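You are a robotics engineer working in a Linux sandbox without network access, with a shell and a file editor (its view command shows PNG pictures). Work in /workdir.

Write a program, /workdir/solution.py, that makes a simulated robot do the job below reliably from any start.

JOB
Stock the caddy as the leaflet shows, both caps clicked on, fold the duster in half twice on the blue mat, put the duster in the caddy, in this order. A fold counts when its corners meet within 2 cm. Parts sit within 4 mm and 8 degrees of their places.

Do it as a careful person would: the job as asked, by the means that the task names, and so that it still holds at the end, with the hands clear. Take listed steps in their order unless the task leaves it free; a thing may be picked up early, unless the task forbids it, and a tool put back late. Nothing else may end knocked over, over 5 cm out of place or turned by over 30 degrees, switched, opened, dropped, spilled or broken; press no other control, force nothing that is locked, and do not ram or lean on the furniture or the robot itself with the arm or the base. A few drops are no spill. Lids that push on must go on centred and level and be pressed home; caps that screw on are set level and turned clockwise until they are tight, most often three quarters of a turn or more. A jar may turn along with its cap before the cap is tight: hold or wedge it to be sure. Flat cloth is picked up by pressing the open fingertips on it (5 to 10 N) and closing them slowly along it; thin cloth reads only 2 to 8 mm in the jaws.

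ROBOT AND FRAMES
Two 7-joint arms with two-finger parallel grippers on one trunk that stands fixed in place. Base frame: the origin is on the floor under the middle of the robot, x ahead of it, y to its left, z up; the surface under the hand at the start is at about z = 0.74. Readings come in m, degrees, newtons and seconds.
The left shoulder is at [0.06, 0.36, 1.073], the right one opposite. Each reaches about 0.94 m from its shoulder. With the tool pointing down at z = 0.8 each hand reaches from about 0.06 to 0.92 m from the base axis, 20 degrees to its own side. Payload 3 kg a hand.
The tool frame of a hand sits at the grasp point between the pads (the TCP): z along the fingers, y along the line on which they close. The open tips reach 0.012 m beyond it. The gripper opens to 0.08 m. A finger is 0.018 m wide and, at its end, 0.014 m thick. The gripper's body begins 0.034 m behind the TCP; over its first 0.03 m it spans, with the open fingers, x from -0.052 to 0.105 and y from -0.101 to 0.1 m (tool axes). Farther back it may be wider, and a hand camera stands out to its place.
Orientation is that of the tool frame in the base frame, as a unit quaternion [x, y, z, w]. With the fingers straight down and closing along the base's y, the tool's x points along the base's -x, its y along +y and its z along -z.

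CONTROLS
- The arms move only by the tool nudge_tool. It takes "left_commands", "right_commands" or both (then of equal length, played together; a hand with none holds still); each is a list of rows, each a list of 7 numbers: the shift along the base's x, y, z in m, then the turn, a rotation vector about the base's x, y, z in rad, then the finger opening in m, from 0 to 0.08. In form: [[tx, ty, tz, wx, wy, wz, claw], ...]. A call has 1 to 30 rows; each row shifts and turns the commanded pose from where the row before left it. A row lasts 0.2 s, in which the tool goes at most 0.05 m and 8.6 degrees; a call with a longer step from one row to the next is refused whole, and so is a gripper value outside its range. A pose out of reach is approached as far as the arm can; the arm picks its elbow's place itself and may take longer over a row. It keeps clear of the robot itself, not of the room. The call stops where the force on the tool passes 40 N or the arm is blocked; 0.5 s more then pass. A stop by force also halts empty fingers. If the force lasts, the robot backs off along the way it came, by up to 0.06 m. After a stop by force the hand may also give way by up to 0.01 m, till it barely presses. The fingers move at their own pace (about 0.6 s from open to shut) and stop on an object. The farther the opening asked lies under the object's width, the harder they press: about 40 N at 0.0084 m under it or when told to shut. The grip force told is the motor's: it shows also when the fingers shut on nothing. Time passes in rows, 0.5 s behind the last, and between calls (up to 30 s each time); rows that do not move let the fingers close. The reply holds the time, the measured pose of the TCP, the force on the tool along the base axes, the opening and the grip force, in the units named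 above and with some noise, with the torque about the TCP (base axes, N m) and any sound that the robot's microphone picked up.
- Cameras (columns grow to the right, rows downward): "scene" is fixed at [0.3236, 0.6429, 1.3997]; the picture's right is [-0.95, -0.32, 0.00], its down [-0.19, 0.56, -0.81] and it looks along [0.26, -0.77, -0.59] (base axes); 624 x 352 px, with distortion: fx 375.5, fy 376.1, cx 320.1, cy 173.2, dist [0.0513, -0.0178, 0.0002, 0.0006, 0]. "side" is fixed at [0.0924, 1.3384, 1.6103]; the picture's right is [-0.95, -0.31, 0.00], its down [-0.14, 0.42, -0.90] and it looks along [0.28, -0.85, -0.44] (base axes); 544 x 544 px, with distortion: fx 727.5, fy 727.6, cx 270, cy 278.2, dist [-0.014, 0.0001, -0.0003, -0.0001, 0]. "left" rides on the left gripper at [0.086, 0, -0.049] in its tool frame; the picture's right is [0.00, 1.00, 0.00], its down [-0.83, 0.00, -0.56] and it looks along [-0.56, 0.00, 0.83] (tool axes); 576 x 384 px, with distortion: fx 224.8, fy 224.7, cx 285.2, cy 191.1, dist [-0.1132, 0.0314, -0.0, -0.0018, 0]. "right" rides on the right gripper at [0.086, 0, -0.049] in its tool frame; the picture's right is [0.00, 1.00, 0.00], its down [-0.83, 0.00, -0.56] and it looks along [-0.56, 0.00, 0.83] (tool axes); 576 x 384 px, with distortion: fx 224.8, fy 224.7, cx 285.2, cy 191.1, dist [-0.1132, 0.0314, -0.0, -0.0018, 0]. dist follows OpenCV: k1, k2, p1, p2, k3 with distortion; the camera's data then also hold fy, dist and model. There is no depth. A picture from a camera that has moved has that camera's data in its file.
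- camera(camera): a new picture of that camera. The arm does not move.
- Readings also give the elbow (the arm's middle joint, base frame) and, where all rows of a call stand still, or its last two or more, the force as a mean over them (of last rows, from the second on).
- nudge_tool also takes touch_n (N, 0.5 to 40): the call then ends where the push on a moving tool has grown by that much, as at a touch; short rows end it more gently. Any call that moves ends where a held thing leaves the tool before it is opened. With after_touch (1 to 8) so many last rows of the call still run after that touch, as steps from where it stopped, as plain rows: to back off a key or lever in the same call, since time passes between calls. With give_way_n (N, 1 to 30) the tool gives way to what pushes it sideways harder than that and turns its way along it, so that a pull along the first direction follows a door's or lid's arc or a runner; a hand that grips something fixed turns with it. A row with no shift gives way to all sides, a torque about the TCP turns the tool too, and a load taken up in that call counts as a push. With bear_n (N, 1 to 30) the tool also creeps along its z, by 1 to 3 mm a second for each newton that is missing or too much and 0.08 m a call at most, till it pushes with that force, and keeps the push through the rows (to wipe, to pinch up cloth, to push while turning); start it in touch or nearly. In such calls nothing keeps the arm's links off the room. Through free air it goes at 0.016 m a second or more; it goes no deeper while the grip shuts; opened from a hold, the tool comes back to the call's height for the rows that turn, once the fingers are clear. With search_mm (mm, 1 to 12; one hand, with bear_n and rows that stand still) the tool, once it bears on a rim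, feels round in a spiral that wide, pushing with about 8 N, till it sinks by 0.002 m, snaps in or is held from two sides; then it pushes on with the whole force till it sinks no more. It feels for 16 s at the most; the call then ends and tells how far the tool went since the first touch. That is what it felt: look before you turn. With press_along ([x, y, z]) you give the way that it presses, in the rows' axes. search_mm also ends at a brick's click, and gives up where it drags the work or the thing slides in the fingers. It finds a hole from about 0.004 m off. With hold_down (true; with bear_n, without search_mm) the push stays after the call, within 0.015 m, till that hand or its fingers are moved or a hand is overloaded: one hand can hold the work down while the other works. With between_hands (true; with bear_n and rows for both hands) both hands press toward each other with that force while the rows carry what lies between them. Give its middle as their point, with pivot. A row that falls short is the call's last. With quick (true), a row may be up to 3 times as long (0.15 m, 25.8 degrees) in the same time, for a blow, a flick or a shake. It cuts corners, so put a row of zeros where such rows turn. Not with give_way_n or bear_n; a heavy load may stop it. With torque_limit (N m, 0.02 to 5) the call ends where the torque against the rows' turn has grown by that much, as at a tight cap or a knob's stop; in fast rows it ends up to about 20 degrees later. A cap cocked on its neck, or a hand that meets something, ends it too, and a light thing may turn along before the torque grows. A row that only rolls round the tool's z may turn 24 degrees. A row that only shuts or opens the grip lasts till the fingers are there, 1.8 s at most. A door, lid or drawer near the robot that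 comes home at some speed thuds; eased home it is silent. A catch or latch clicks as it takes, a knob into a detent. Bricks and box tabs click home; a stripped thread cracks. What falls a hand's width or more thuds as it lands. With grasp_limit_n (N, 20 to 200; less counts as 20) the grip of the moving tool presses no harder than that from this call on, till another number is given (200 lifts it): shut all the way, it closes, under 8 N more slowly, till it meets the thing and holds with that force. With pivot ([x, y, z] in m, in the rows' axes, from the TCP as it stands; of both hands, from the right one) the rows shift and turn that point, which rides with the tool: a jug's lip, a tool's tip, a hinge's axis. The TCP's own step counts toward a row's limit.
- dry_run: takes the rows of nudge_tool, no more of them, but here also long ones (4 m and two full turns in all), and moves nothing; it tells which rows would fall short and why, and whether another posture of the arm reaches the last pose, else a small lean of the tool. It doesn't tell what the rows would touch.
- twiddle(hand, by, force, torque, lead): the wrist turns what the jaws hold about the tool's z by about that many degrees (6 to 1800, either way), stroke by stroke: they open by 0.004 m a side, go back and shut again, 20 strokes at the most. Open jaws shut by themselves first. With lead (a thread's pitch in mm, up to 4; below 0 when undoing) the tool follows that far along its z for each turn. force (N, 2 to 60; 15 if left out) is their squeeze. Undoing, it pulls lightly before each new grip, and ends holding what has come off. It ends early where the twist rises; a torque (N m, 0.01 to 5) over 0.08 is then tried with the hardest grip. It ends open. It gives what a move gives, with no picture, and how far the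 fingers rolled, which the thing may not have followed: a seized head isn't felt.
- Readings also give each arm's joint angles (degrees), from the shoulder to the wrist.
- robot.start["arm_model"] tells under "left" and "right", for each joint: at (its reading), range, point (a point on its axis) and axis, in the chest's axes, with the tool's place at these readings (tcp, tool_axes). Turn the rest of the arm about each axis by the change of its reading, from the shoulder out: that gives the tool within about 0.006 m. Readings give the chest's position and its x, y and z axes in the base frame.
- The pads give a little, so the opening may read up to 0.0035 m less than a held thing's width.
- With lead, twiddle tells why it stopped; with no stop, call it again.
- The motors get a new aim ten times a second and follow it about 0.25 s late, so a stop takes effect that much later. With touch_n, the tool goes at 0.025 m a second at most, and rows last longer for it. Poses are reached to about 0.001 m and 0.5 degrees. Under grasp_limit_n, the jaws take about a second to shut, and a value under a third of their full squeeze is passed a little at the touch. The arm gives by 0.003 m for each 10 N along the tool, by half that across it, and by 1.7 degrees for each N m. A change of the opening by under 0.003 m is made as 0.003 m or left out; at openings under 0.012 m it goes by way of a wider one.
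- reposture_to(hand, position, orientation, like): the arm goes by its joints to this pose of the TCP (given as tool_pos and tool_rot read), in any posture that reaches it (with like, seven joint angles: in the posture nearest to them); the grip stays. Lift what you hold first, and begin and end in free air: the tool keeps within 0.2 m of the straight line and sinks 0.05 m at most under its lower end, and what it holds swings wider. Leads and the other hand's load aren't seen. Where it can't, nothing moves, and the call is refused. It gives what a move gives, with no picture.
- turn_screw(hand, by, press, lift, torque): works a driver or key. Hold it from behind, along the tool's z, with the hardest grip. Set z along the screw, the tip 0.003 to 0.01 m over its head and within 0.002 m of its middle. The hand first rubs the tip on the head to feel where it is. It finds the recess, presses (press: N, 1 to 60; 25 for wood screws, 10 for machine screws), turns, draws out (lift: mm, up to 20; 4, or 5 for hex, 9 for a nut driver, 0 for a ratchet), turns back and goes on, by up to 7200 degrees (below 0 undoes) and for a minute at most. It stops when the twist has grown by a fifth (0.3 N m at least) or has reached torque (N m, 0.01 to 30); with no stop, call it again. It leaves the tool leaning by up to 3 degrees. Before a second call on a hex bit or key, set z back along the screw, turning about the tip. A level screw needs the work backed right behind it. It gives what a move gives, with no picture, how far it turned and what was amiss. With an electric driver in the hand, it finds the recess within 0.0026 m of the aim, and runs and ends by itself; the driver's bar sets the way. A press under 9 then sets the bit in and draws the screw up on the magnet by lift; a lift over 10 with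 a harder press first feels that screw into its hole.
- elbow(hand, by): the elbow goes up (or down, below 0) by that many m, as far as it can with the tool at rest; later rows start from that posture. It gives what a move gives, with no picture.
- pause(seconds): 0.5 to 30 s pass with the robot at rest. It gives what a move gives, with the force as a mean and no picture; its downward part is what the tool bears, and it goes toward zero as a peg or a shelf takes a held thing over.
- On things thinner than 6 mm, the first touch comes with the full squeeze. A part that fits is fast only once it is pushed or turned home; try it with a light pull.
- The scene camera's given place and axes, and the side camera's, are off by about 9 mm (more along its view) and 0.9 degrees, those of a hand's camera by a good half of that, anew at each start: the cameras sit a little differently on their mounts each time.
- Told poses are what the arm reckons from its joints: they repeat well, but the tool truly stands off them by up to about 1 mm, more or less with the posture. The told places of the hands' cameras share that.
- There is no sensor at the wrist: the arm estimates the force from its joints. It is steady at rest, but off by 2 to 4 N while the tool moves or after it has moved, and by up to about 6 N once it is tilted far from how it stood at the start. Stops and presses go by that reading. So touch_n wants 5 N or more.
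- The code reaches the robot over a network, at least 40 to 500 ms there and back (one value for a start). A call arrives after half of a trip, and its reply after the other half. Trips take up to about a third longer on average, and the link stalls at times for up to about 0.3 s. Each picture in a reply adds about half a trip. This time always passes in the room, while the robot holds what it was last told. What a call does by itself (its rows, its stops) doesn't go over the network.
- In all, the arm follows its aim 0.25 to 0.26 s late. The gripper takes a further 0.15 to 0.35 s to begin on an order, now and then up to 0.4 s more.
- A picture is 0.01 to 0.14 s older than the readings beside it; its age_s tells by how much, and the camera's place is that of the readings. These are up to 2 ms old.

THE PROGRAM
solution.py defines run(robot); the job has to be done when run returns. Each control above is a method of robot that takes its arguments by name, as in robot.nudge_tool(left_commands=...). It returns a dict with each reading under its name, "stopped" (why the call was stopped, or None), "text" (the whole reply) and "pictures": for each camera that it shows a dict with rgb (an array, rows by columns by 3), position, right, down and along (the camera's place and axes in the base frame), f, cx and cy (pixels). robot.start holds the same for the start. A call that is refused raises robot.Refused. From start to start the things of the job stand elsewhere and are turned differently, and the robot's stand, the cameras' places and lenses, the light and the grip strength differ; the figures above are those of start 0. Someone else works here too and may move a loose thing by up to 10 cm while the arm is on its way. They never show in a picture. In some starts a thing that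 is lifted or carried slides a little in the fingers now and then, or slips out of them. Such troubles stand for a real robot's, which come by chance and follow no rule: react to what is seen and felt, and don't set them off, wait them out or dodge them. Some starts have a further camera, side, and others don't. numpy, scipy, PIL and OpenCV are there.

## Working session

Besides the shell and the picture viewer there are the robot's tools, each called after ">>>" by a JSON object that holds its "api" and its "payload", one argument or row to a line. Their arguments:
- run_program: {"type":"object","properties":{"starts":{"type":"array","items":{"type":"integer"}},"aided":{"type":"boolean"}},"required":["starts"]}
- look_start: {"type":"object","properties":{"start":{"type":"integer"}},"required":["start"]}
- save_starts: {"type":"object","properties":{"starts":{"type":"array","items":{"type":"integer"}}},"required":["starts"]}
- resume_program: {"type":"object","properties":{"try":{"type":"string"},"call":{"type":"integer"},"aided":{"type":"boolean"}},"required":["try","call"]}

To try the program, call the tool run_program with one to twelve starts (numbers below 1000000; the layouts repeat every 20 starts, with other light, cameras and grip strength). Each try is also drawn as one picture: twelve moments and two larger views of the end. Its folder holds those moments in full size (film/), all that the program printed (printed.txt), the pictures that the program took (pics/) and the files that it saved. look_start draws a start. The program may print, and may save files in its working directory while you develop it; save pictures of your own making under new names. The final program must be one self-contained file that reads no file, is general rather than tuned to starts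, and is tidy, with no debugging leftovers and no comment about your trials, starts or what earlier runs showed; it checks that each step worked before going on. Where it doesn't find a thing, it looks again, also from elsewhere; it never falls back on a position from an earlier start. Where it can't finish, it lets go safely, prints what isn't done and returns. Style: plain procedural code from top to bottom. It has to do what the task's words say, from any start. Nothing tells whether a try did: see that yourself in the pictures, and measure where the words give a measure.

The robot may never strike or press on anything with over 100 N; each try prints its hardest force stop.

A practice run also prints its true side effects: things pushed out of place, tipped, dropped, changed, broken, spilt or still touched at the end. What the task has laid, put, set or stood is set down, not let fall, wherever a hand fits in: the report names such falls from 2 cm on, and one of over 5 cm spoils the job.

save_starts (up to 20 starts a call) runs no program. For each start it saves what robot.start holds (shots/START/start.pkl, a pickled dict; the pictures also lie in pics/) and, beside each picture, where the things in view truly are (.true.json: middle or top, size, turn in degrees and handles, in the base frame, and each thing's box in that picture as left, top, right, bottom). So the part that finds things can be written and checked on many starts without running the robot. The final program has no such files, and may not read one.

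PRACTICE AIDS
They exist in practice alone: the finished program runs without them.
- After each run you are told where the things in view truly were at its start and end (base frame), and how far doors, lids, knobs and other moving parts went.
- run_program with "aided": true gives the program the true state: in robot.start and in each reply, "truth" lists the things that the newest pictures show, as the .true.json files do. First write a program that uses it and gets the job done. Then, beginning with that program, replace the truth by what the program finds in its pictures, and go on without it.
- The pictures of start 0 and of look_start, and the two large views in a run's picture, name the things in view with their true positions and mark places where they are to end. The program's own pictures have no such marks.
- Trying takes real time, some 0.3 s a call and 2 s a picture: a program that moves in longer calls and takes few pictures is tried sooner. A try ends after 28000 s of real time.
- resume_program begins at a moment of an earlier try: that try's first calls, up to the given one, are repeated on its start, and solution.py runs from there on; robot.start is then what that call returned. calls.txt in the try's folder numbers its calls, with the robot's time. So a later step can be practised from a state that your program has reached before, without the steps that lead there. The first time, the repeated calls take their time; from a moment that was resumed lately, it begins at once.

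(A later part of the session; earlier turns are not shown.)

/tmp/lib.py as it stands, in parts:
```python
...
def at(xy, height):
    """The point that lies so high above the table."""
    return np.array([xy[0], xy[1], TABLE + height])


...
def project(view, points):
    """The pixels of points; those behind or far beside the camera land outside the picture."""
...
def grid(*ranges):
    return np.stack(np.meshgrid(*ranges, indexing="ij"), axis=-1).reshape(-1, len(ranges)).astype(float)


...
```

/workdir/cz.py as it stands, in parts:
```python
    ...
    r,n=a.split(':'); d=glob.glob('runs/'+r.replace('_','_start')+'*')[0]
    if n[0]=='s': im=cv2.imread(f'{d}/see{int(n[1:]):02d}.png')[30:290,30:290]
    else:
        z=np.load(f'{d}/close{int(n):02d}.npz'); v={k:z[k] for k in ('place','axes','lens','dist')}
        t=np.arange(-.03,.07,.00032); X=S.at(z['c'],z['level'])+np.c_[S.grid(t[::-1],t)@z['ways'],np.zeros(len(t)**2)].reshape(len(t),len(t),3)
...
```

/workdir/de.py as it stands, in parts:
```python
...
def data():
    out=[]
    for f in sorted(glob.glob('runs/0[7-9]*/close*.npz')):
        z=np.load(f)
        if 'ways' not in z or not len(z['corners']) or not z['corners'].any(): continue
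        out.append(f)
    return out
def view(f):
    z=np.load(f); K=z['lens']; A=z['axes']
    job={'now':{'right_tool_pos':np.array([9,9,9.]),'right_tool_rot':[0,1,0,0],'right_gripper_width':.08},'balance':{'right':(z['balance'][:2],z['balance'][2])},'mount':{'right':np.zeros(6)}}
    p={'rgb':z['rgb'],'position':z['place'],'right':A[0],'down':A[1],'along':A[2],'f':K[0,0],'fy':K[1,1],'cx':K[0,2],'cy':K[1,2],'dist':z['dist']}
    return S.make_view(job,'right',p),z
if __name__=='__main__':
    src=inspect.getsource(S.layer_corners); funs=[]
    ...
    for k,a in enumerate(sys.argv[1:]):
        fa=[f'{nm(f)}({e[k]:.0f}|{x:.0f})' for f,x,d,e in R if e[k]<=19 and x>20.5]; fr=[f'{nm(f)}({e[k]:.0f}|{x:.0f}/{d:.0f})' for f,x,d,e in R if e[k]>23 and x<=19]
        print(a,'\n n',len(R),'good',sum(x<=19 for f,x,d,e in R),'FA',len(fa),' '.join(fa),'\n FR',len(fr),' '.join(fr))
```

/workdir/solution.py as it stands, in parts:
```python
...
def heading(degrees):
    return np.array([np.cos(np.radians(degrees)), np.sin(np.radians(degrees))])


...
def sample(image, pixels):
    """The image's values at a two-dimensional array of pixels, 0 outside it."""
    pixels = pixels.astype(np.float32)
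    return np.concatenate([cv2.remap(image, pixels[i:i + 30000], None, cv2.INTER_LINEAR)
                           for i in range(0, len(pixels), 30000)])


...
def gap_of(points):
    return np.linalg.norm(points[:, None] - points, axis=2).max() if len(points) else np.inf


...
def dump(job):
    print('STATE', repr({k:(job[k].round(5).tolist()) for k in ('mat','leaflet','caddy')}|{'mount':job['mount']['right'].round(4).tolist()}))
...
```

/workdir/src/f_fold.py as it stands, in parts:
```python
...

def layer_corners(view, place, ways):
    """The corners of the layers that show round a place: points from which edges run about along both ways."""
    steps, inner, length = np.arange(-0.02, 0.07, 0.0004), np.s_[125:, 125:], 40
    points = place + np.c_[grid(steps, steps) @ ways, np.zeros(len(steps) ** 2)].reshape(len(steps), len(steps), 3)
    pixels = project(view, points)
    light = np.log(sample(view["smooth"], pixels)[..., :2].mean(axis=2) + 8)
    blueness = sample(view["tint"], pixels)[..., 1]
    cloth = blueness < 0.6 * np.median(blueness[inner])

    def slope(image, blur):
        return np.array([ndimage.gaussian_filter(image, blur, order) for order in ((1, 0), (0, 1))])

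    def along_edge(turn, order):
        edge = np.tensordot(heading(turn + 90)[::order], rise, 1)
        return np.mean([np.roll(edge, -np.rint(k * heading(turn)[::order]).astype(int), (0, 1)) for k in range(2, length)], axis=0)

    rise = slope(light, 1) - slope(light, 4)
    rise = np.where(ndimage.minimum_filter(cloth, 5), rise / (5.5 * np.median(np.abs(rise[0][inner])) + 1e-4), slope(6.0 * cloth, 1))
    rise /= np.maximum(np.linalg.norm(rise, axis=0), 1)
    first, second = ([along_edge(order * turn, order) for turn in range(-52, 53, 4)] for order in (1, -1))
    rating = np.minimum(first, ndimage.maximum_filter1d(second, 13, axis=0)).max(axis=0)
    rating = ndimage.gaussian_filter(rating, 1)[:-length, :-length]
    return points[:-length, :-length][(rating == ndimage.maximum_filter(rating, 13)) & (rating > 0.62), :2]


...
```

```bash
cd /workdir && sed -n '/^def look_from/,$p' src/d_stock.py
```

```text
def look_from(job, xy, height, yaw, lean=0.0):
    """A picture of the right hand's camera from about this pose, drawn toward the open mat where need be."""
    points, inward = obstacles(job), unit(mat_point(job, 0.15, 0.35) - xy[:2])
    for k in range(16):
        place = at(xy[:2] + 0.015 * k * inward, height)
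        if room_around(job, "right", place, (yaw, lean), OPEN, points) > 0.015 and spare_reach("right", place, (yaw, lean)) > 0:
            break
    travel(job, "right", place, (yaw, lean))
    return look(job, "right")


def best_angles(job, place, opening, but, leans, lift):
    """The yaw and lean with which the right hand has most room at a place and above it."""
    points = obstacles(job, but)
    points = points[np.linalg.norm(points[:, :2] - place[:2], axis=1) < 0.35]
    yaw_now, outward = tool_angles(job, "right")[0], middle_yaw("right", place) - 45

    def merit(angles):
        reach = min(spare_reach("right", place + rise * UP, angles) for rise in (0, lift))
        if reach < 0:
            return reach - 1
        room = min(room_around(job, "right", place + rise * UP, angles, opening, points) for rise in (0, lift / 2, lift))
        from_duster = clearance("right", place, angles, opening, job["heap"])
        bumps = sum(np.linalg.norm(place[:2] - spot[:2]) < 0.03 and np.abs(angles - tried).max() < 25 for spot, tried in job["bumps"])
        return (min(room, 0.016) + 0.3 * min(from_duster, 0.012) + 0.2 * min(reach, 0.015) - 1e-4 * abs(angles[1])
                - 1e-5 * abs(angles[0] - yaw_now) - 4e-5 * max(abs(angles[0] - outward) - 80, 0) - 0.02 * bumps)

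    return max(grid(outward + np.arange(-105, 186, 7.5), leans), key=merit)


# ---------------------------------------------------------------- stocking the caddy

LOW_GRIP = 0.016                 # the height at which leaning fingers just clear the table


def find_heap(job, views):
    """Points inside the crumpled duster."""
    points = placed(grid(np.arange(0, 0.5, 0.012), np.arange(0, MAT_SIZE[1], 0.012), (0.005, 0.02, 0.035, 0.05)), job["mat"])
    pixels = [project(view, points)[:, None] for view in views]
    seen = np.array([sample(view["masks"]["seen"], own)[:, 0] for view, own in zip(views, pixels)])
    yellow = np.array([sample(view["masks"]["yellow"], own)[:, 0] for view, own in zip(views, pixels)])
    return points[(yellow * seen).sum(axis=0) > np.maximum(0.8 * seen.sum(axis=0), 1.5)]


def survey(job):
    """Finds the mat, the leaflet, the caddy and the parts, and how the right hand's camera sits on its mount."""
    views = [make_view(job, hand, job["now"]["pictures"][hand]) for hand in HANDS]
    follow(job, {hand: [(at(tool_pos(job, hand), 0.38), None)] for hand in HANDS})
    for ahead in (0.42, 0.58, 0.32):
        follow(job, {"left": [(at((ahead, 0.32), 0.38), -70)], "right": [(at((ahead, -0.2), 0.4), (0, -15))]}, rest=1)
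        views += [look(job, hand) for hand in HANDS]
        job["mat"], mat_rating = find_mat(views)
        job["caddy"], caddy_rating = find_caddy(views, (*mat_point(job, 0.25, 0.25), 0), (0.24, 0.24, 180))
        if min(mat_rating, caddy_rating) > 0.4:
            break
    else:
        raise RuntimeError("the mat or the caddy was not found")
    job["leaflet"], _ = find_leaflet(job, views)
    views += [look_from(job, mat_point(job, ahead, left), 0.26, yaw) for ahead, left, yaw in ((0.16, 0.42, 0), (0.3, 0.28, 0))]
    for _ in range(3):
        close = [look_from(job, job["caddy"][:2] + ahead * heading(yaw), height, yaw)
                 for yaw, height, ahead in ((0, 0.24, 0.0), (-75, 0.13, 0.02), (0, 0.13, 0.0), (0, 0.13, 0.07), (80, 0.13, 0.02))]
        values, share = calibrate(job, close, find_caddy(close, job["caddy"], (0.12, 0.12, 36))[0])
        print("calib", values.round(3), round(share, 2))  # dev
        if share > 0.75:
            break
        job["caddy"], _ = find_caddy(close[-1:], job["caddy"], (0.12, 0.12, 36))
    else:
        raise RuntimeError("the holes of the caddy were not found")
    job["caddy"], job["mount"]["right"] = values[:3], values[3:]
    views = [mounted(view, values[3:]) for view in views[1:-2:2] + views[-2:] + close]
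    job["mat"], _ = find_mat(views, job["mat"])
    job["leaflet"], _ = find_leaflet(job, views)
    job["heap"] = find_heap(job, views)
    job["duster"] = job["heap"].mean(axis=0)[:2] if len(job["heap"]) else mat_point(job, 0.2, 0.5)
    for name in PARTS:
        pose, rating = find_standing(job, views, name, mat_point(job, 0.3, 0.33), 0.33)
        print(name, pose[0].round(4), round(rating, 2))  # dev
        if rating > 0.2:
            job["parts"][name] = pose


def update_things(job, view, held=None):
    """Follows the caddy and the loose parts that the view shows, in case someone has moved them."""
    pose, share = fit_caddy(job, view, job["caddy"])
    outline = caddy_outline(view, job["caddy"])
    near = np.linalg.norm(view["place"][:2] - job["caddy"][:2]) < 0.22
    if near and share < 0.5 and unhidden(job, outline).mean() > 0.5:
        pose, share = fit_caddy(job, view, match_holes(view, find_caddy([view], job["caddy"], (0.12, 0.12, 48))[0]))
        print("caddy sought", pose, share)  # dev
    if near and share > 0.6 and unhidden(job, outline).mean() > 0.4:
        job["caddy"] = pose
        job["parts"].update({name: (seat_of(job, name), UP) for name in job["stocked"]})
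    for name, (foot, axis) in list(job["parts"].items()):
        rating, count = rate_part([past_others(job, view, name)], name, foot, axis)
        if name not in job["stocked"] + [held] and count[0] > 0.9 and rating[0] < 0.2:
            pose, rating = find_standing(job, [view], name, foot, 0.12)
            print("  moved?", name, pose[0].round(4), round(rating, 2))  # dev
            if rating > 0.55:
                job["parts"][name] = pose


def search_part(job, name):
    """Looks for a part from one place after another, and from close by at what may be it; returns its foot and axis."""
    views = []
    for ahead, left, yaw in ((0.14, 0.36, 0), (0.28, 0.2, 0), (0.24, 0.42, -60), (0.2, 0.36, 80), (0.08, 0.2, 20), (0.14, 0.55, 0)):
        views.append(look_from(job, mat_point(job, ahead, left), 0.24, yaw))
        if len(views) < 2:
            continue
        pose, rating = find_resting(job, views, name, mat_point(job, 0.3, 0.33), 0.38)
        if rating > 0.05:
            middle = hull_of(name, *pose).mean(axis=0)[:2]
            close = [look_from(job, middle - 0.05 * heading(turn), 0.135, turn) for turn in (-10, 80)]
            pose, rating = find_resting(job, close, name, middle, 0.04)
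            print("  search", name, pose[0].round(4), round(rating, 2))  # dev
            if rating > 0.22:
                return open_end_first(close, name, *pose) if "on" in PARTS[name] else pose
    raise RuntimeError(f"the {name} was not found")


def room_to_work(job, place, angles, opening, points):
    return min(spare_reach("right", place, angles), room_around(job, "right", place, angles, opening, points))


def set_aside(job, name, turn, lean, height):
    """Sets the held part down on a free spot, with the hand so high and its yaw turned by so much from across the arm."""
    def merit(spot, across):
        yaw = bearing(spot - SHOULDERS["right"]) + across
        poses = [(at(spot, height), (yaw + turn, lean))] + [(at(spot, LOW_GRIP), (yaw, -45))] * (height < 0.04)
        room = min(min(2 * spare_reach("right", *pose), clearance("right", *pose, OPEN, points)) for pose in poses)
        around = np.linalg.norm((points - spot)[:, :2], axis=1).min() - max(PARTS[name]["grip"] / 1000, 0.03)
        return min(room, around, 0.03) + 0.15 * min(on_mat(job, spot)[0], 0.16) - 5e-5 * abs(across - 90), spot, yaw + turn

    points = np.vstack([obstacles(job), job["heap"]])
    spots = placed(grid(np.arange(0.07, 0.35, 0.03), np.arange(0.25, 0.65, 0.03), 0), job["mat"])
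    _, spot, yaw = max((merit(spot, across) for spot in spots for across in (90, 120, 145)), key=lambda option: option[0])
    print("  aside", spot.round(3), round(_, 3), round(yaw), lean, height)  # dev
    lift_to(job, ["right"], height + 0.12, step=0.02)
    if still_held(job):
        travel(job, "right", at(spot, height + 0.03), (yaw, lean))
    if still_held(job):
        lift_to(job, ["right"], height, step=0.004, touch_n=6)
    set_claw(job, ["right"], PARTS[name]["radius"] / 500 + 0.03)
    lift_to(job, ["right"], 0.135, step=0.02)


def turn_part(job, name, foot, axis):
    """Turns a fallen part a quarter toward upright, or else lays it where there is room for that."""
    def room(option):
        places = [at(foot + option[0] * axis, LOW_GRIP + rise) for rise in (0, 0.06, 0.12)]
        return min(0.012, *(room_to_work(job, place, option[1:], opening, points) for place in places))

    grip, opening = PARTS[name]["grip"] / 1000, PARTS[name]["radius"] / 500 + 0.01
    points, upside_down = np.vstack([obstacles(job), job["heap"]]), axis[2] < -0.5
    yaws = np.arange(180, -91, -15) if upside_down else bearing(axis) + np.array([-360, 0, 360])
    best = max(grid(grip, yaws, -45), key=room)
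    if room(best) > 0.005:
        turn, height = 0, 0.03 if upside_down else max(grip, 0.02)
        lean = np.interp(height, (0.02, 0.054), (27, 45))          # as far as the camera stays off the table
    else:
        best = max(grid(grip * np.array([0.7, 1, 0.4, 0.15]), np.append(yaws, yaws + 180), (0, 10, -15, 20, -30)), key=room)
        turn, height, lean = 0 if best[1] in yaws else -180, LOW_GRIP, best[2]
    place = at(foot + best[0] * axis, LOW_GRIP)
    print("  turn", name, place.round(4), axis.round(2), best[1:].round(), round(room(best), 3))  # dev
    if not travel(job, "right", at(place, 0.135), best[1:], opening):
        move(job, "right", place, best[1:], step=0.005, touch_n=10)
    if np.linalg.norm(tool_pos(job, "right") - place) < 0.008:
        set_claw(job, ["right"], 0, grasp_limit_n=30)
        print("  gripped", jaw_width(job, "right"), tool_pos(job, "right"), tool_angles(job, "right").round())  # dev
        set_aside(job, name, turn, lean, height)


def recover_part(job, name):
    """Finds a lost part, and stands it upright if it has fallen over."""
    for _ in range(8):
        foot, axis = search_part(job, name)
        if axis[2] > 0.5:
            job["parts"][name] = (foot, axis)
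            return
        turn_part(job, name, foot, axis)
    raise RuntimeError(f"the {name} has fallen over and cannot be stood upright")


def seat_of(job, name):
    """Where the foot of a part belongs."""
    part = PARTS[name]
    if "on" in part:
        return seat_of(job, part["on"]) + part["seat"] / 1000 * UP
    return placed([(0, HOLES[part["hole"]][0], FLOOR)], job["caddy"])[0]


def pick_part(job, name):
    """Grips a standing part; returns its foot and axis in the tool frame, or None."""
    part = PARTS[name]
    width, grip = part["radius"] / 500, part["grip"] / 1000
    opening = width + 0.018
    hover = max(0.125, part["height"] / 1000 + 0.035)
    for _ in range(4):
        if name not in job["parts"]:
            recover_part(job, name)
        before = {other: pose[0] for other, pose in job["parts"].items()}
        angles = best_angles(job, at(before[name], grip), opening, [name], (0, 10, 20, 30, -15, -30), 0.12)
        side = heading(angles[0] + 90)
        side = 0.05 * side * np.sign(side @ (mat_point(job, 0.15, 0.35) - before[name][:2])) * (angles[1] < -10)
        travel(job, "right", at(before[name][:2] + side, hover), angles, opening)
        view = look(job, "right")
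        update_things(job, view)
        pose, rating = find_standing(job, [view], name, job["parts"][name][0], 0.02)
        print("hover", name, angles.round(), pose[0].round(4), round(rating, 2))  # dev
        if rating < (0.22 if np.linalg.norm(pose[0] - before[name]) < 0.003 else 0.4):
            del job["parts"][name]
            continue
        job["parts"][name] = pose
        if all(np.linalg.norm(job["parts"][other][0] - foot) < 0.006 for other, foot in before.items()):
            break
    else:
        return None

    grip = max(grip, 0.014 + 0.006 * abs(np.sin(np.radians(angles[1]))))
    if follow(job, {"right": [(at(pose[0], hover), angles), (at(pose[0], grip), angles)]}, step=0.02, rest=1):
        job["bumps"].append((pose[0], angles))
        return None
    set_claw(job, ["right"], 0, grasp_limit_n=24 if "on" in part else 30)
    print("  grip", tool_pos(job, "right"), jaw_width(job, "right"))  # dev
    if abs(jaw_width(job, "right") - width + 0.001) > 0.004:
        set_claw(job, ["right"], opening)
        return None
    del job["parts"][name]
    into_tool = tool_rot(job, "right").inv()
    return into_tool.apply(pose[0] - tool_pos(job, "right")) * (1, 0, 1), unit(into_tool.apply(UP) * (1, 0, 1))


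def held_pose(job, held):
    return tool_pos(job, "right") + tool_rot(job, "right").apply(held[0]), tool_rot(job, "right").apply(held[1])


def still_held(job):
    return jaw_width(job, "right") > 0.008


def track_held(job, view, name, held):
    """How the part lies in the fingers now: it may have slid or swung between the pads."""
    def slid(values):
        values = np.asarray(values, float)
        swing = Rotation.from_rotvec(values[..., 3:] * (0, 1, 0), degrees=True)
        return swing.apply(held[0]) + values[..., :3], swing.apply(held[1])

    def pose_of(values):
        return held_pose(job, slid(values))

    (foot, axis), share = fit_part(job, [view], name, pose_of, [np.zeros(4)], (0.0005, 0.0003, 0.0015, 0.3))
    first = share  # dev
    if share < 0.8:
        rough, _ = best_pose(lambda values: rate_part([view], name, *pose_of(values))[0],
                             (0, 0, 0.004, 0), (0.009, 0, 0.021, 40), (0.003, 1, 0.003, 5))
        starts = [rough + (x, 0, -0.6 * x, swing) for x in (-0.004, 0, 0.004) for swing in (-6, 0, 6)]
        starts += [(0, 0, down, swing) for down in (0, 0.003, 0.006) for swing in (-6, 0, 6)]
        moved, moved_share = fit_part(job, [view], name, pose_of, starts, (0.002, 0.0003, 0.003, 6))
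        if moved_share > share + 0.12:
            (foot, axis), share = moved, moved_share
    into_tool = tool_rot(job, "right").inv()
    new = into_tool.apply(foot - tool_pos(job, "right")), into_tool.apply(axis)
    print("  held", round(first, 2), round(share, 2), ((new[0] - held[0]) * 1000).round(1), (57.3 * (new[1] - held[1])).round(1))  # dev
    return new, share


def bring_over(held, goal, yaw):
    """The hand's place and angles that set the held part upright with its foot at the goal."""
    angles = (yaw, np.degrees(np.arctan2(-held[1][0], -held[1][2])))
    return goal - facing(*angles).apply(held[0]), angles


def push_home(job, name, held, seat):
    """Lowers the part into its hole or clicks the cap on; returns whether it is home."""
    def left_to_go():
        return held_pose(job, held)[0][2] - seat[2]

    is_cap = "on" in PARTS[name]
    job["heard"] = ""
    shift(job, "right", -(left_to_go() + 0.004) * UP, step=0.0025, touch_n=6)
    print("  touch", round(left_to_go(), 4), job["heard"], ((held_pose(job, held)[0] - seat) * 1000).round(1))  # dev
    if left_to_go() > 0.006:
        play(job, {"right": [[0] * 7] * 4}, bear_n=6, search_mm=4, press_along=[0, 0, -1])
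        shift(job, "right", -(left_to_go() + 0.004) * UP, step=0.0025, touch_n=6)
        print("  searched", round(left_to_go(), 4), job["heard"], ((held_pose(job, held)[0] - seat) * 1000).round(1))  # dev
    if is_cap and "snap" not in job["heard"] and left_to_go() < 0.006:
        shift(job, "right", -(left_to_go() + 0.011) * UP, step=0.0015, touch_n=28)
        print("  pressed", round(left_to_go(), 4), job["heard"])  # dev
    return "snap" in job["heard"] if is_cap else left_to_go() < 0.006


def is_seated(job, view, name):
    """Whether the view shows the part in its place; its exact foot is noted."""
    seat = seat_of(job, name)
    (foot, _), share = fit_part(job, [view], name, lambda xy: (np.append(xy, seat[2]), UP), [seat[:2]], (0.003, 0.003), BLOCK_TOP + 0.003)
    print("  seated", name, ((foot - seat) * 1000).round(1), round(share, 2))  # dev
    return share > 0.5 and np.linalg.norm(foot - seat) < 0.008


def place_part(job, name, held):
    """Carries the held part to its place and lets go of it there, or sets it aside if it does not go in."""
    part = PARTS[name]
    base = part.get("on")
    opening = part["radius"] / 500 + (0.03 if base else 0.012)
    mouth = (PARTS[base]["height"] - part["seat"]) / 1000 if base else BLOCK_TOP - FLOOR
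    shift(job, "right", (TABLE + 0.118 - held_pose(job, held)[0][2]) * UP, step=0.025)
    for _ in range(4):
        if not still_held(job):
            break
        place, (_, lean) = bring_over(held, seat_of(job, name), 0)
        yaw = best_angles(job, at(seat_of(job, name), place[2] - TABLE), opening, [base], [lean], 0.06)[0]
        if travel(job, "right", *bring_over(held, seat_of(job, name) + (mouth + 0.015) * UP, yaw)) and still_held(job):
            job["bumps"].append((seat_of(job, name), (yaw, lean)))
            continue
        if not still_held(job):
            break
        view, planned = look(job, "right"), seat_of(job, name)
        held, _ = track_held(job, view, name, held)
        job["parts"][name] = held_pose(job, held)
        update_things(job, view, name)
        del job["parts"][name]
        seat = seat_of(job, name)
        print("  over", yaw.round(), job["caddy"].round(4))  # dev
        if np.linalg.norm(seat - planned) > 0.008:
            continue
        move(job, "right", *bring_over(held, seat + (mouth + 0.003) * UP, yaw), step=0.006, rest=1)
        if push_home(job, name, held, seat):
            break
        shift(job, "right", (mouth + 0.02) * UP, step=0.01)
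    else:
        set_aside(job, name, 0, min(lean, 25), part["grip"] / 1000)
        return
    set_claw(job, ["right"], opening)
    move(job, "right", at(tool_pos(job, "right"), max(0.135, tool_pos(job, "right")[2] - TABLE)), step=0.02, rest=1)


def stock_part(job, name):
    for _ in range(6):
        held = pick_part(job, name)
        if held is None:
            continue
        place_part(job, name, held)
        view = look(job, "right")
        update_things(job, view)
        if is_seated(job, view, name):
            job["stocked"].append(name)
            job["parts"][name] = (seat_of(job, name), UP)
            return
    raise RuntimeError(f"the {name} is not in its place")


def check_stock(job):
    """Looks at the caddy anew, from several sides if need be; returns the parts that are not in their places."""
    park(job, "left")
    seen = set()
    for turn in (0, 35, 70):
        yaw = job["caddy"][2] + turn
        view = look_from(job, job["caddy"][:2] - 0.01 * heading(yaw), 0.15, yaw)
        update_things(job, view)
        for name in set(job["stocked"]) - seen:
            if is_seated(job, view, name):
                seen |= {name, PARTS[name].get("on", name)}
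        if seen == set(job["stocked"]):
            break
    for name in set(job["stocked"]) - seen:
        job["stocked"].remove(name)
        del job["parts"][name]
    return [name for name in PARTS if name not in seen]


def stock_caddy(job):
    missing = list(PARTS)
    for _ in range(3):
        for name in missing:
            stock_part(job, name)
        missing = check_stock(job)
        if not missing:
            return
    raise RuntimeError(f"the {missing[0]} does not stay in its place")
```

```bash
cd /workdir; for r in 424 428 431 444 422 435; do echo $r; grep -h "^GAP\|slide\|^TRAY\|rel " runs/080_start$r/printed.txt | paste -sd'|' | cut -c1-700; done; python cz.py 080_424:2 080_424:3 080_424:4 080_428:2 080_428:3 080_431:2 080_431:3 080_431:4 080_431:5 080_444:1 080_444:2 080_422:3 080_422:4 080_422:5 080_435:2
```

```text
424
GAP 1 7.4 xy 12 3d 12|   rel [ 1. 11.  0. -1.] [5. 3. 0. 4.] [6. 3. 2. 1.] trail 106 0.0077|TRAY 0.009 [78. 76.]|GAP 2 19.1 xy 20 3d 20|  slide [ 6. 16.]|GAP 3 15.8 xy 16 3d 16|  slide [ 5. 12.]|GAP 4 4.1 xy 21 3d 21
428
GAP 1 12.8 xy 10 3d 17|   rel [-16.   1.   0.  -3.] [-6. -3.  0.  0.] [13.  6.  5.  1.] trail 114 0.0029|TRAY 0.008 [78. 77.]|GAP 2 20.8 xy 18 3d 20|  slide [ 2. 18.]|GAP 3 31.9 xy 14 3d 16|GAP 4 0.0 xy 21 3d 22|GAP 5 0.0 xy 22 3d 22|   rel [ -3.  -9.   0. -22.] [-1. -5.  0.  0.] [ 2.  2. 11.  7.] trail 120 0.0032|TRAY 0.007 [73. 81.]|GAP 6 19.7 xy 22 3d 23|  slide [-1. 17.]|GAP 7 12.1 xy 14 3d 15
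431
GAP 1 8.6 xy 7 3d 14|   rel [-4. -5.  0.  1.] [ 2. -1.  0. -3.] [13.  1.  2.  4.] trail 114 0.0087|TRAY 0.008 [87. 82.]|GAP 2 15.9 xy 11 3d 16|  slide [-5. 12.]|GAP 3 39.6 xy 9 3d 20|GAP 4 6.0 xy 14 3d 21|   rel [-11.   3.   0.  -2.] [-3. 13.  0.  5.] [19.  4.  2.  1.] trail 103 0.0078|TRAY 0.01 [86. 81.]|GAP 5 0.0 xy 21 3d 26
444
GAP 1 0.0 xy 22 3d 23|   rel [ 2.  2.  0. 16.] [ 7. 19.  0.  9.] [ 1.  1. 11.  6.] trail 96 0.0038|TRAY 0.012 [92. 83.]|GAP 2 0.0 xy 19 3d 25
422
GAP 1 22.8 xy 26 3d 31|   rel [ -3.  -3.   0. -23.] [ 2. -3.  0. 22.] [ 1.  2. 12. 15.] trail 117 0.0032|TRAY 0.006 [77. 75.]|GAP 2 40.2 xy 37 3d 40|GAP 3 0.0 xy 9 3d 15|   rel [20. 19.  0. 16.] [6. 7. 0. 6.] [ 3.  1. 10. 13.] trail 100 0.0019|TRAY 0.01 [76. 92.]|GAP 4 24.4 xy 26 3d 26|  slide [17.  6.]|GAP 5 9.6 xy 12 3d 23
435
GAP 1 10.3 xy 13 3d 13|   rel [-40.  -1.   0.  -2.] [-19.  -5.   0.   1.] [1. 4. 5. 1.] trail 106 0.0036|TRAY 0.027 [86. 80.]|GAP 2 42.8 xy 47 3d 47|GAP 3 0.0 xy 9 3d 12|   rel [-2. -1.  0. -4.] [ 1. -2.  0.  4.] [ 4.  9. 10.  2.] trail 106 0.0048|TRAY 0.006 [78. 76.]|GAP 4 4.0 xy 7 3d 10
```

View /workdir/v/a.png

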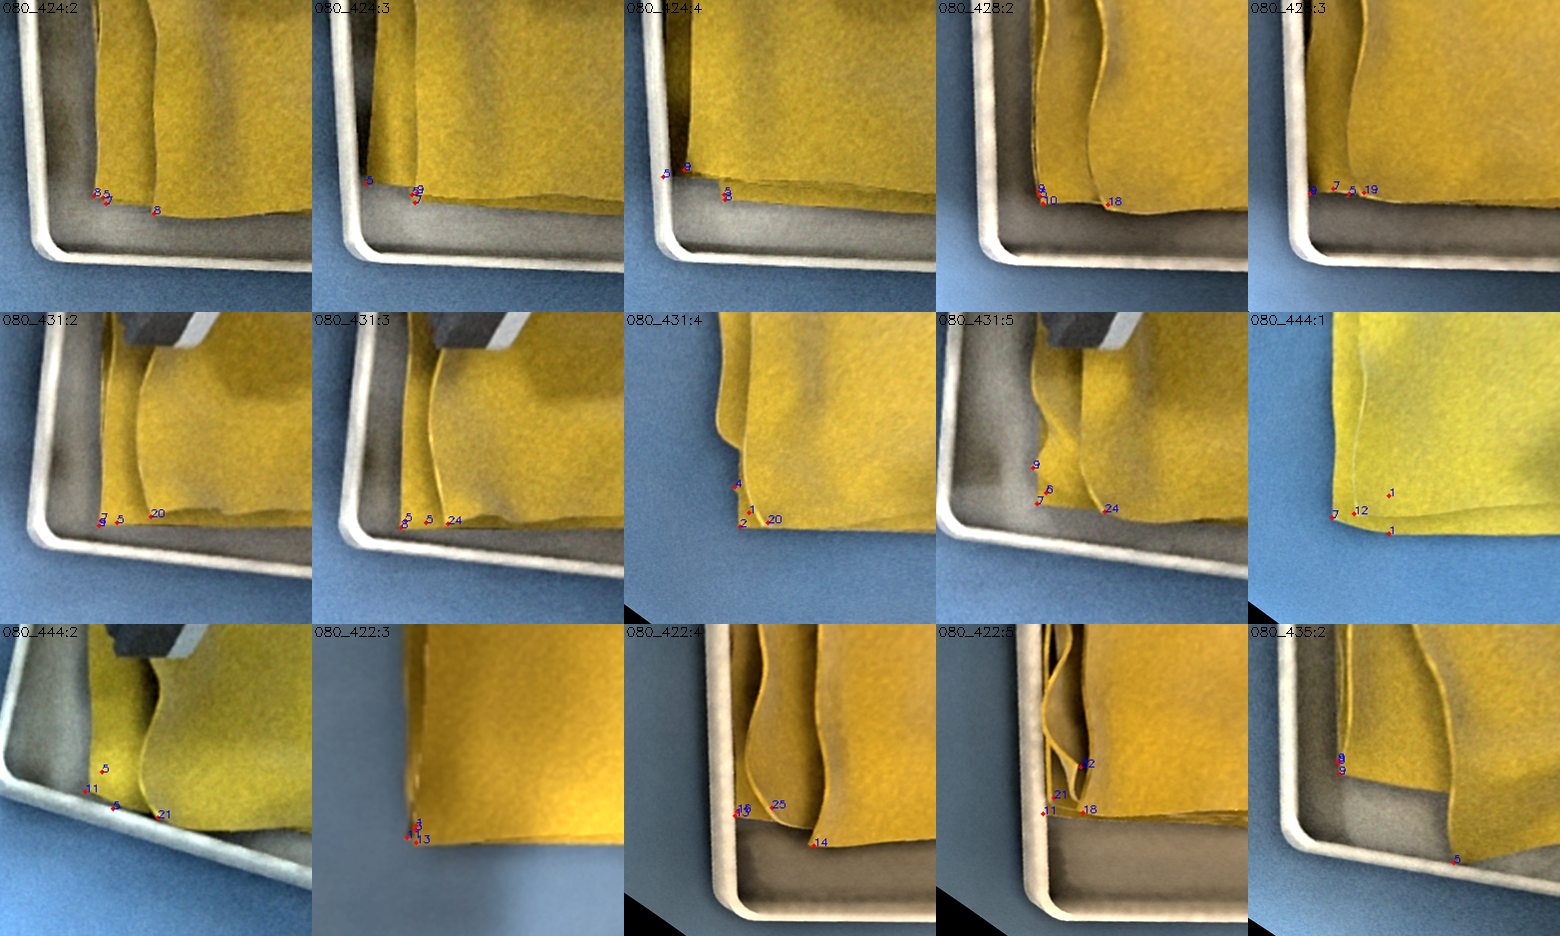

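```bash
cd /workdir && cat > dv.py <<'EOF'
# dv.py 'a=>b' run:idx ... : close views with the detected corners
import sys,glob,cv2,inspect,numpy as np, solution as S, de
s=inspect.getsource(S.layer_corners)
for r in filter(None,sys.argv[1].split(';;')):
    x,y=r.split('=>'); assert x in s,x; s=s.replace(x,y)
g=dict(S.__dict__); exec(s,g); ims=[]
for a in sys.argv[2:]:
    r,n=a.split(':'); d=glob.glob('runs/'+r.replace('_','_start')+'*')[0]
    if n[0]=='s': im=cv2.imread(f'{d}/see{int(n[1:]):02d}.png')[30:290,30:290]
    else:
        v,z=de.view(f'{d}/close{int(n):02d}.npz')
        t=np.arange(-.03,.07,.00032); X=S.at(z['c'],z['level'])+np.c_[S.grid(t[::-1],t)@z['ways'],np.zeros(len(t)**2)].reshape(len(t),len(t),3)
        im=cv2.remap(z['rgb'][:,:,::-1].copy(),S.project(v,X).astype(np.float32),None,cv2.INTER_CUBIC)
    im=np.clip(im*(225/np.percentile(im,97)),0,255).astype(np.uint8)
    if n[0]!='s':
        def px(q): u=np.linalg.solve(z['ways'].T,q[:2]-z['c']); return (int((u[1]+.03)/.00032),int((.07-u[0])/.00032))
        for p in z['corners']:
            q=v['place']+(p-v['place'])*(S.TABLE+z['level']-v['place'][2])/(p[2]-v['place'][2]); cv2.circle(im,px(q),2,(0,0,255),-1)
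        for p in g['layer_corners'](v,S.at(z['c'],z['level']),z['ways']): cv2.circle(im,px(p),7,(255,0,0),2)
    im=cv2.resize(im,(260,260),interpolation=cv2.INTER_AREA); cv2.putText(im,a,(2,12),0,.45,(0,0,0)); ims.append(im)
n=min(6,len(ims))
while len(ims)%n: ims.append(ims[0]*0)
cv2.imwrite('v/a.png',np.vstack([np.hstack(ims[i:i+n]) for i in range(0,len(ims),n)]))
EOF
python dv.py '' 080_428:3 080_431:3 072_211:8 080_431:5 080_428:4 080_444:2 080_422:s6 080_422:s7 079_402:s6 079_402:s7 080_422:s41 080_422:s42; python fs.py 072_start202 065_start22 | cut -c1-150
```

```text
072_202
 #10 m3 L(0 1) R(-4 2) |F2 w4 (2 11)(6 -39) 50/51 |S (-1 14)(7 12) 14/14 est8 |
     T#14 w6 m4 (-1 2 2)(1 5 2)(3 -3 4) 8/8 est0 |X (-1 2 2)(1 5 2)(3 -3 4) 8/8 OK
065_22
 #5 m4 L(-3 -4) R(5 -1) |F2 w4 (3 -5)(-3 -21) 21/22 |S (1 -3)(-9 -19) 21/22 est19 |
     T#9 w9 m10 (-1 -2 0)(5 -15 1)(-3 -31 -2) 31/31 est28
 #16 m6 L(-22 -7) R(-3 -1) |F2 w3 (-15 -6)(-12 -24) 27/32 |S (-16 -3)(-17 -21) 27/28 est15 |
     T#20 w8 m17 (-23 -6 5)(-23 -21 6)(-28 -45 10) 53/54 est43
 #33 m7 L(0 5) R(8 8) |F2 w4 (5 -4)(4 -8) 11/24 |S (-6 -3)(-9 -5) 13/16 est0 |
     T#37 w9 m11 (2 1 3)(-2 -18 -7)(-5 -30 -1) 32/32 est33
 #46 m5 L(-16 16) R(7 8) |F2 w5 (-9 8)(-15 -4) 20/35 |S (-17 8)(-19 6) 20/24 est0 |
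     T#50 w9 m12 (-13 13 -2)(-10 -4 4)(-18 -20 7) 34/35 est34
 #57 m5 L(-3 4) R(0 16) |F2 w3 (2 -4)(1 -18) 22/35 |S (-2 0)(-11 -7) 15/23 est0 |
     T#61 w7 m14 (-3 3 4)(-1 -16 9)(-13 -35 16) 39/41 est48
 #68 m4 L(-5 -7) R(3 0) |F2 w3 (0 7)(37 -108) 121/121 |S (-5 11)(45 -114) 135/135 est0 |
     T#72 w4 m8 (-3 -18 -3)(-4 -4 4)(-9 -36 5) 37/37 est34
 #79 m6 L(-4 1) R(5 4) |F2 w5 (-4 -4)(-1 -8) 10/20 |S (-5 -4)(-8 -6) 10/15 est0 |
     T#83 w8 m9 (-1 2 5)(-1 -16 5)(-9 -30 5) 33/33 est32
 Not done: the duster does not lie in the caddy with its corners togeth
```

View /workdir/v/a.png

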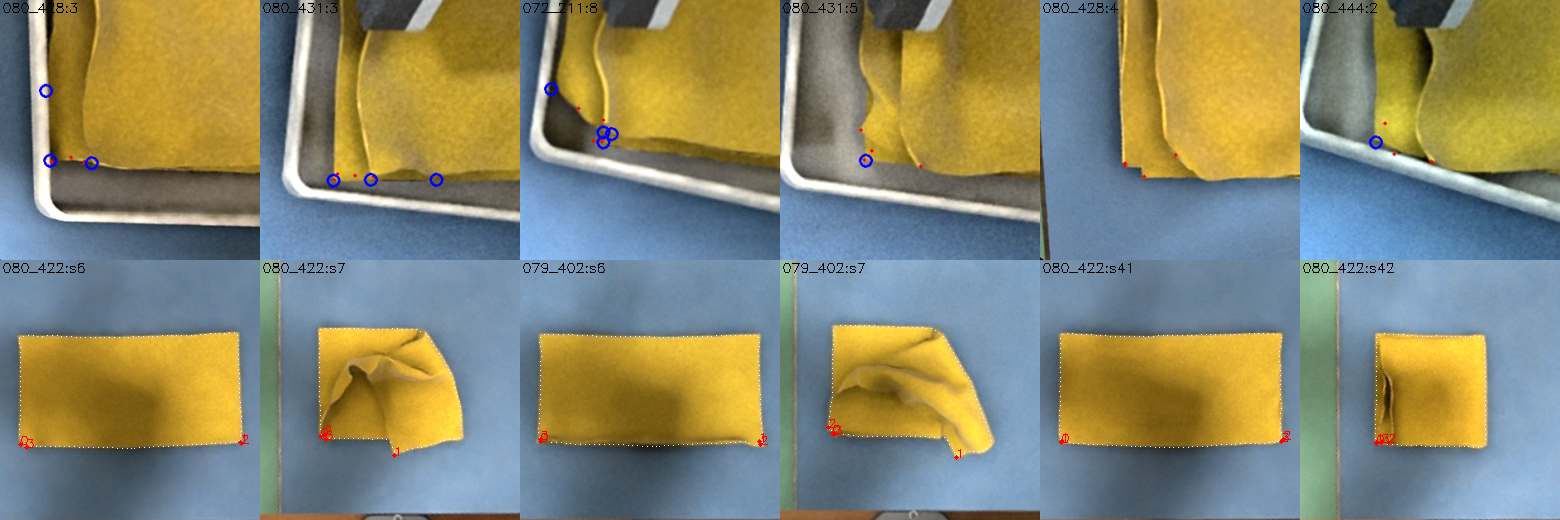

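```bash
cd /workdir && cat > de2.py <<'EOF'
import sys,pickle,numpy as np,solution as S,de
from solution import *
from multiprocessing import Pool
def maps(view, place, ways):
    steps, inner, length = np.arange(-0.02, 0.07, 0.0004), np.s_[125:, 125:], 40
    points = place + np.c_[grid(steps, steps) @ ways, np.zeros(len(steps) ** 2)].reshape(len(steps), len(steps), 3)
    pixels = project(view, points)
    light = np.log(sample(view["smooth"], pixels)[..., :2].mean(axis=2) + 8)
    blueness = sample(view["tint"], pixels)[..., 1]
    cloth = blueness < 0.6 * np.median(blueness[inner])
    def slope(image, blur):
        return np.array([ndimage.gaussian_filter(image, blur, order) for order in ((1, 0), (0, 1))])
    def along_edge(turn, order):
        edge = np.tensordot(heading(turn + 90)[::order], rise, 1)
        return np.mean([np.roll(edge, -np.rint(k * heading(turn)[::order]).astype(int), (0, 1)) for k in range(2, length)], axis=0)
    rise = slope(light, 1) - slope(light, 4)
    rise = np.where(ndimage.minimum_filter(cloth, 5), rise / (5.5 * np.median(np.abs(rise[0][inner])) + 1e-4), slope(6.0 * cloth, 1))
    rise /= np.maximum(np.linalg.norm(rise, axis=0), 1)
    first, second = (np.array([along_edge(order * turn, order) for turn in range(-52, 53, 4)],np.float16) for order in (1, -1))
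    return first,second,points[...,:2].astype(np.float32),cloth
import os
def load(f):
    c='/tmp/m_'+f.replace('/','_')+'.pkl'
    if not os.path.exists(c):
        v,z=de.view(f); C=z['corners']; q=v['place']+(C-v['place'])*((S.TABLE+z['level']-v['place'][2])/(C[:,2]-v['place'][2]))[:,None]
        pickle.dump((*maps(v,S.at(z['c'],z['level']),z['ways']),C,q[:,:2]),open(c,'wb'))
    return pickle.load(open(c,'rb'))
turns=np.arange(-52,53,4)
def detect(first,second,points,cloth,W=52,w=0.,th=.62,old=-1,pen=0.,tol=13,cw=28,th2=0.):
    first=first.astype(np.float32); second=second.astype(np.float32); k=np.abs(turns)<=W
    cont=first[np.abs(turns)<=cw].max(0)
    f=np.array([(1-w)*a+w*np.roll(cont,-np.rint(40*heading(t)).astype(int),(0,1)) for a,t in zip(first,turns)])
    f=np.where((np.abs(turns)<=old)[:,None,None],np.maximum(f,first),f)
    r=(np.minimum(f[k],th2+ndimage.maximum_filter1d(second[k],tol,axis=0))-pen*((turns[k]/50)**2)[:,None,None]).max(0)
    r=ndimage.gaussian_filter(r,1)[:-40,:-40]
    return points[:-40,:-40][(r==ndimage.maximum_filter(r,13))&(r>th)]
def one(f):
    a,b,p,cl,C,q=load(f); out=[]
    for v in sys.argv[1:]:
        P=detect(a,b,p,cl,**eval('dict('+v+')')); out.append(min(99,1000*gap_of(P)))
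    return f,1000*gap_of(C[:,:2]),1000*gap_of(C),1000*gap_of(q),out
if __name__=='__main__':
    R=Pool(2).map(one,de.data()); nm=lambda f:f[6:].replace('start','').replace('/close0',':')[:-4]
    for k,a in enumerate(sys.argv[1:]):
        under=[f'{nm(f)}({e[k]:.0f}|{x:.0f}/{d:.0f})' for f,x,d,q,e in R if e[k]<=19 and d>21.5 and q-e[k]>5]; over=[f'{nm(f)}({e[k]:.0f}|{x:.0f}/{d:.0f})' for f,x,d,q,e in R if e[k]>19 and e[k]-q>5]
        print(a,'n',len(R),'within3',sum(abs(e[k]-q)<3 for f,x,d,q,e in R),'\n  under',len(under),' '.join(under),'\n  over',len(over),' '.join(over))
EOF
time python de2.py W=32 W=52 w=.4 w=.4,th=.58 w=.5,th=.58 w=.4,th=.54 w=.4,th=.56,pen=.08
```

```text
W=32 n 116 within3 56 
  under 17 72_211:8(5|16/22) 72_213:1(0|32/33) 72_213:2(13|28/32) 72_213:3(14|26/34) 72_214:1(0|33/34) 72_214:3(9|25/30) 74_203:1(0|22/22) 79_404:2(12|12/29) 79_404:4(16|24/25) 79_408:1(6|33/37) 79_408:5(0|28/31) 79_408:6(0|28/31) 80_422:5(10|12/23) 80_428:5(0|22/22) 80_431:5(0|21/26) 80_444:1(0|22/23) 80_444:2(0|19/25) 
  over 5 72_214:2(39|32/34) 79_402:1(99|14/17) 79_408:3(33|26/37) 79_408:4(41|20/21) 80_428:4(99|21/22)
W=52 n 116 within3 56 
  under 14 72_213:1(0|32/33) 72_213:2(13|28/32) 72_213:3(14|26/34) 72_214:1(0|33/34) 72_214:3(9|25/30) 74_203:1(0|22/22) 79_404:2(12|12/29) 79_404:4(16|24/25) 79_408:1(6|33/37) 80_422:5(10|12/23) 80_428:5(0|22/22) 80_431:5(0|21/26) 80_444:1(0|22/23) 80_444:2(0|19/25) 
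  over 8 72_211:8(28|16/22) 72_214:2(39|32/34) 79_402:1(99|14/17) 79_408:3(38|26/37) 79_408:4(41|20/21) 80_428:3(32|14/16) 80_428:4(99|21/22) 80_431:3(40|9/20)
w=.4 n 116 within3 61 
  under 15 72_213:1(0|32/33) 72_213:2(14|28/32) 72_213:3(14|26/34) 72_214:1(0|33/34) 72_214:3(9|25/30) 74_203:1(0|22/22) 79_404:2(12|12/29) 79_404:4(16|24/25) 79_408:1(6|33/37) 80_422:5(10|12/23) 80_428:4(0|21/22) 80_428:5(0|22/22) 80_431:5(0|21/26) 80_444:1(0|22/23) 80_444:2(18|19/25) 
  over 4 72_211:5(30|13/21) 72_211:8(29|16/22) 72_214:2(39|32/34) 79_408:3(41|26/37)
w=.4,th=.58 n 116 within3 60 
  under 15 72_213:1(0|32/33) 72_213:2(14|28/32) 72_213:3(17|26/34) 72_214:1(0|33/34) 72_214:3(9|25/30) 74_203:1(0|22/22) 79_404:2(12|12/29) 79_404:4(16|24/25) 79_408:1(6|33/37) 80_422:5(10|12/23) 80_428:4(0|21/22) 80_428:5(0|22/22) 80_431:5(11|21/26) 80_444:1(7|22/23) 80_444:2(18|19/25) 
  over 8 72_202:1(33|14/14) 72_203:3(22|16/25) 72_211:5(30|13/21) 72_211:8(29|16/22) 72_214:2(39|32/34) 79_402:4(33|8/15) 79_408:3(41|26/37) 79_408:4(41|20/21)
w=.5,th=.58 n 116 within3 61 
  under 14 72_213:1(0|32/33) 72_213:2(14|28/32) 72_213:3(17|26/34) 72_214:1(0|33/34) 72_214:3(9|25/30) 74_203:1(0|22/22) 79_404:2(12|12/29) 79_404:4(16|24/25) 79_408:1(6|33/37) 80_422:5(10|12/23) 80_428:4(0|21/22) 80_428:5(0|22/22) 80_444:1(7|22/23) 80_444:2(17|19/25) 
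  over 10 72_202:1(32|14/14) 72_203:3(22|16/25) 72_205:3(26|6/11) 72_211:5(41|13/21) 72_211:8(29|16/22) 72_214:2(39|32/34) 79_402:4(33|8/15) 79_408:3(41|26/37) 79_408:4(42|20/21) 80_431:4(37|14/21)
w=.4,th=.54 n 116 within3 57 
  under 12 72_213:1(0|32/33) 72_213:2(14|28/32) 72_213:3(17|26/34) 72_214:3(9|25/30) 74_203:1(0|22/22) 79_404:2(12|12/29) 79_404:4(16|24/25) 79_408:1(6|33/37) 80_422:5(10|12/23) 80_428:5(0|22/22) 80_444:1(7|22/23) 80_444:2(18|19/25) 
  over 17 72_202:1(33|14/14) 72_203:3(22|16/25) 72_205:3(26|6/11) 72_211:5(30|13/21) 72_211:6(35|22/27) 72_211:8(29|16/22) 72_214:1(44|33/34) 72_214:2(39|32/34) 79_400:3(33|11/13) 79_402:4(33|8/15) 79_408:3(41|26/37) 79_408:4(41|20/21) 79_415:2(21|15/15) 79_415:3(27|15/15) 79_417:3(27|13/15) 80_428:3(30|14/16) 80_431:4(37|14/21)
w=.4,th=.56,pen=.08 n 116 within3 60 
  under 14 72_213:1(0|32/33) 72_213:2(14|28/32) 72_213:3(17|26/34) 72_214:1(0|33/34) 72_214:3(9|25/30) 74_203:1(0|22/22) 79_404:2(12|12/29) 79_404:4(16|24/25) 79_408:1(6|33/37) 80_422:5(10|12/23) 80_428:4(0|21/22) 80_428:5(0|22/22) 80_444:1(7|22/23) 80_444:2(18|19/25) 
  over 9 72_202:1(30|14/14) 72_203:3(22|16/25) 72_211:5(30|13/21) 72_211:8(29|16/22) 72_214:2(39|32/34) 79_402:4(33|8/15) 79_408:3(41|26/37) 79_408:4(42|20/21) 80_428:3(30|14/16)
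real	0m32.584s
user	0m58.272s
sys	0m4.440s
```

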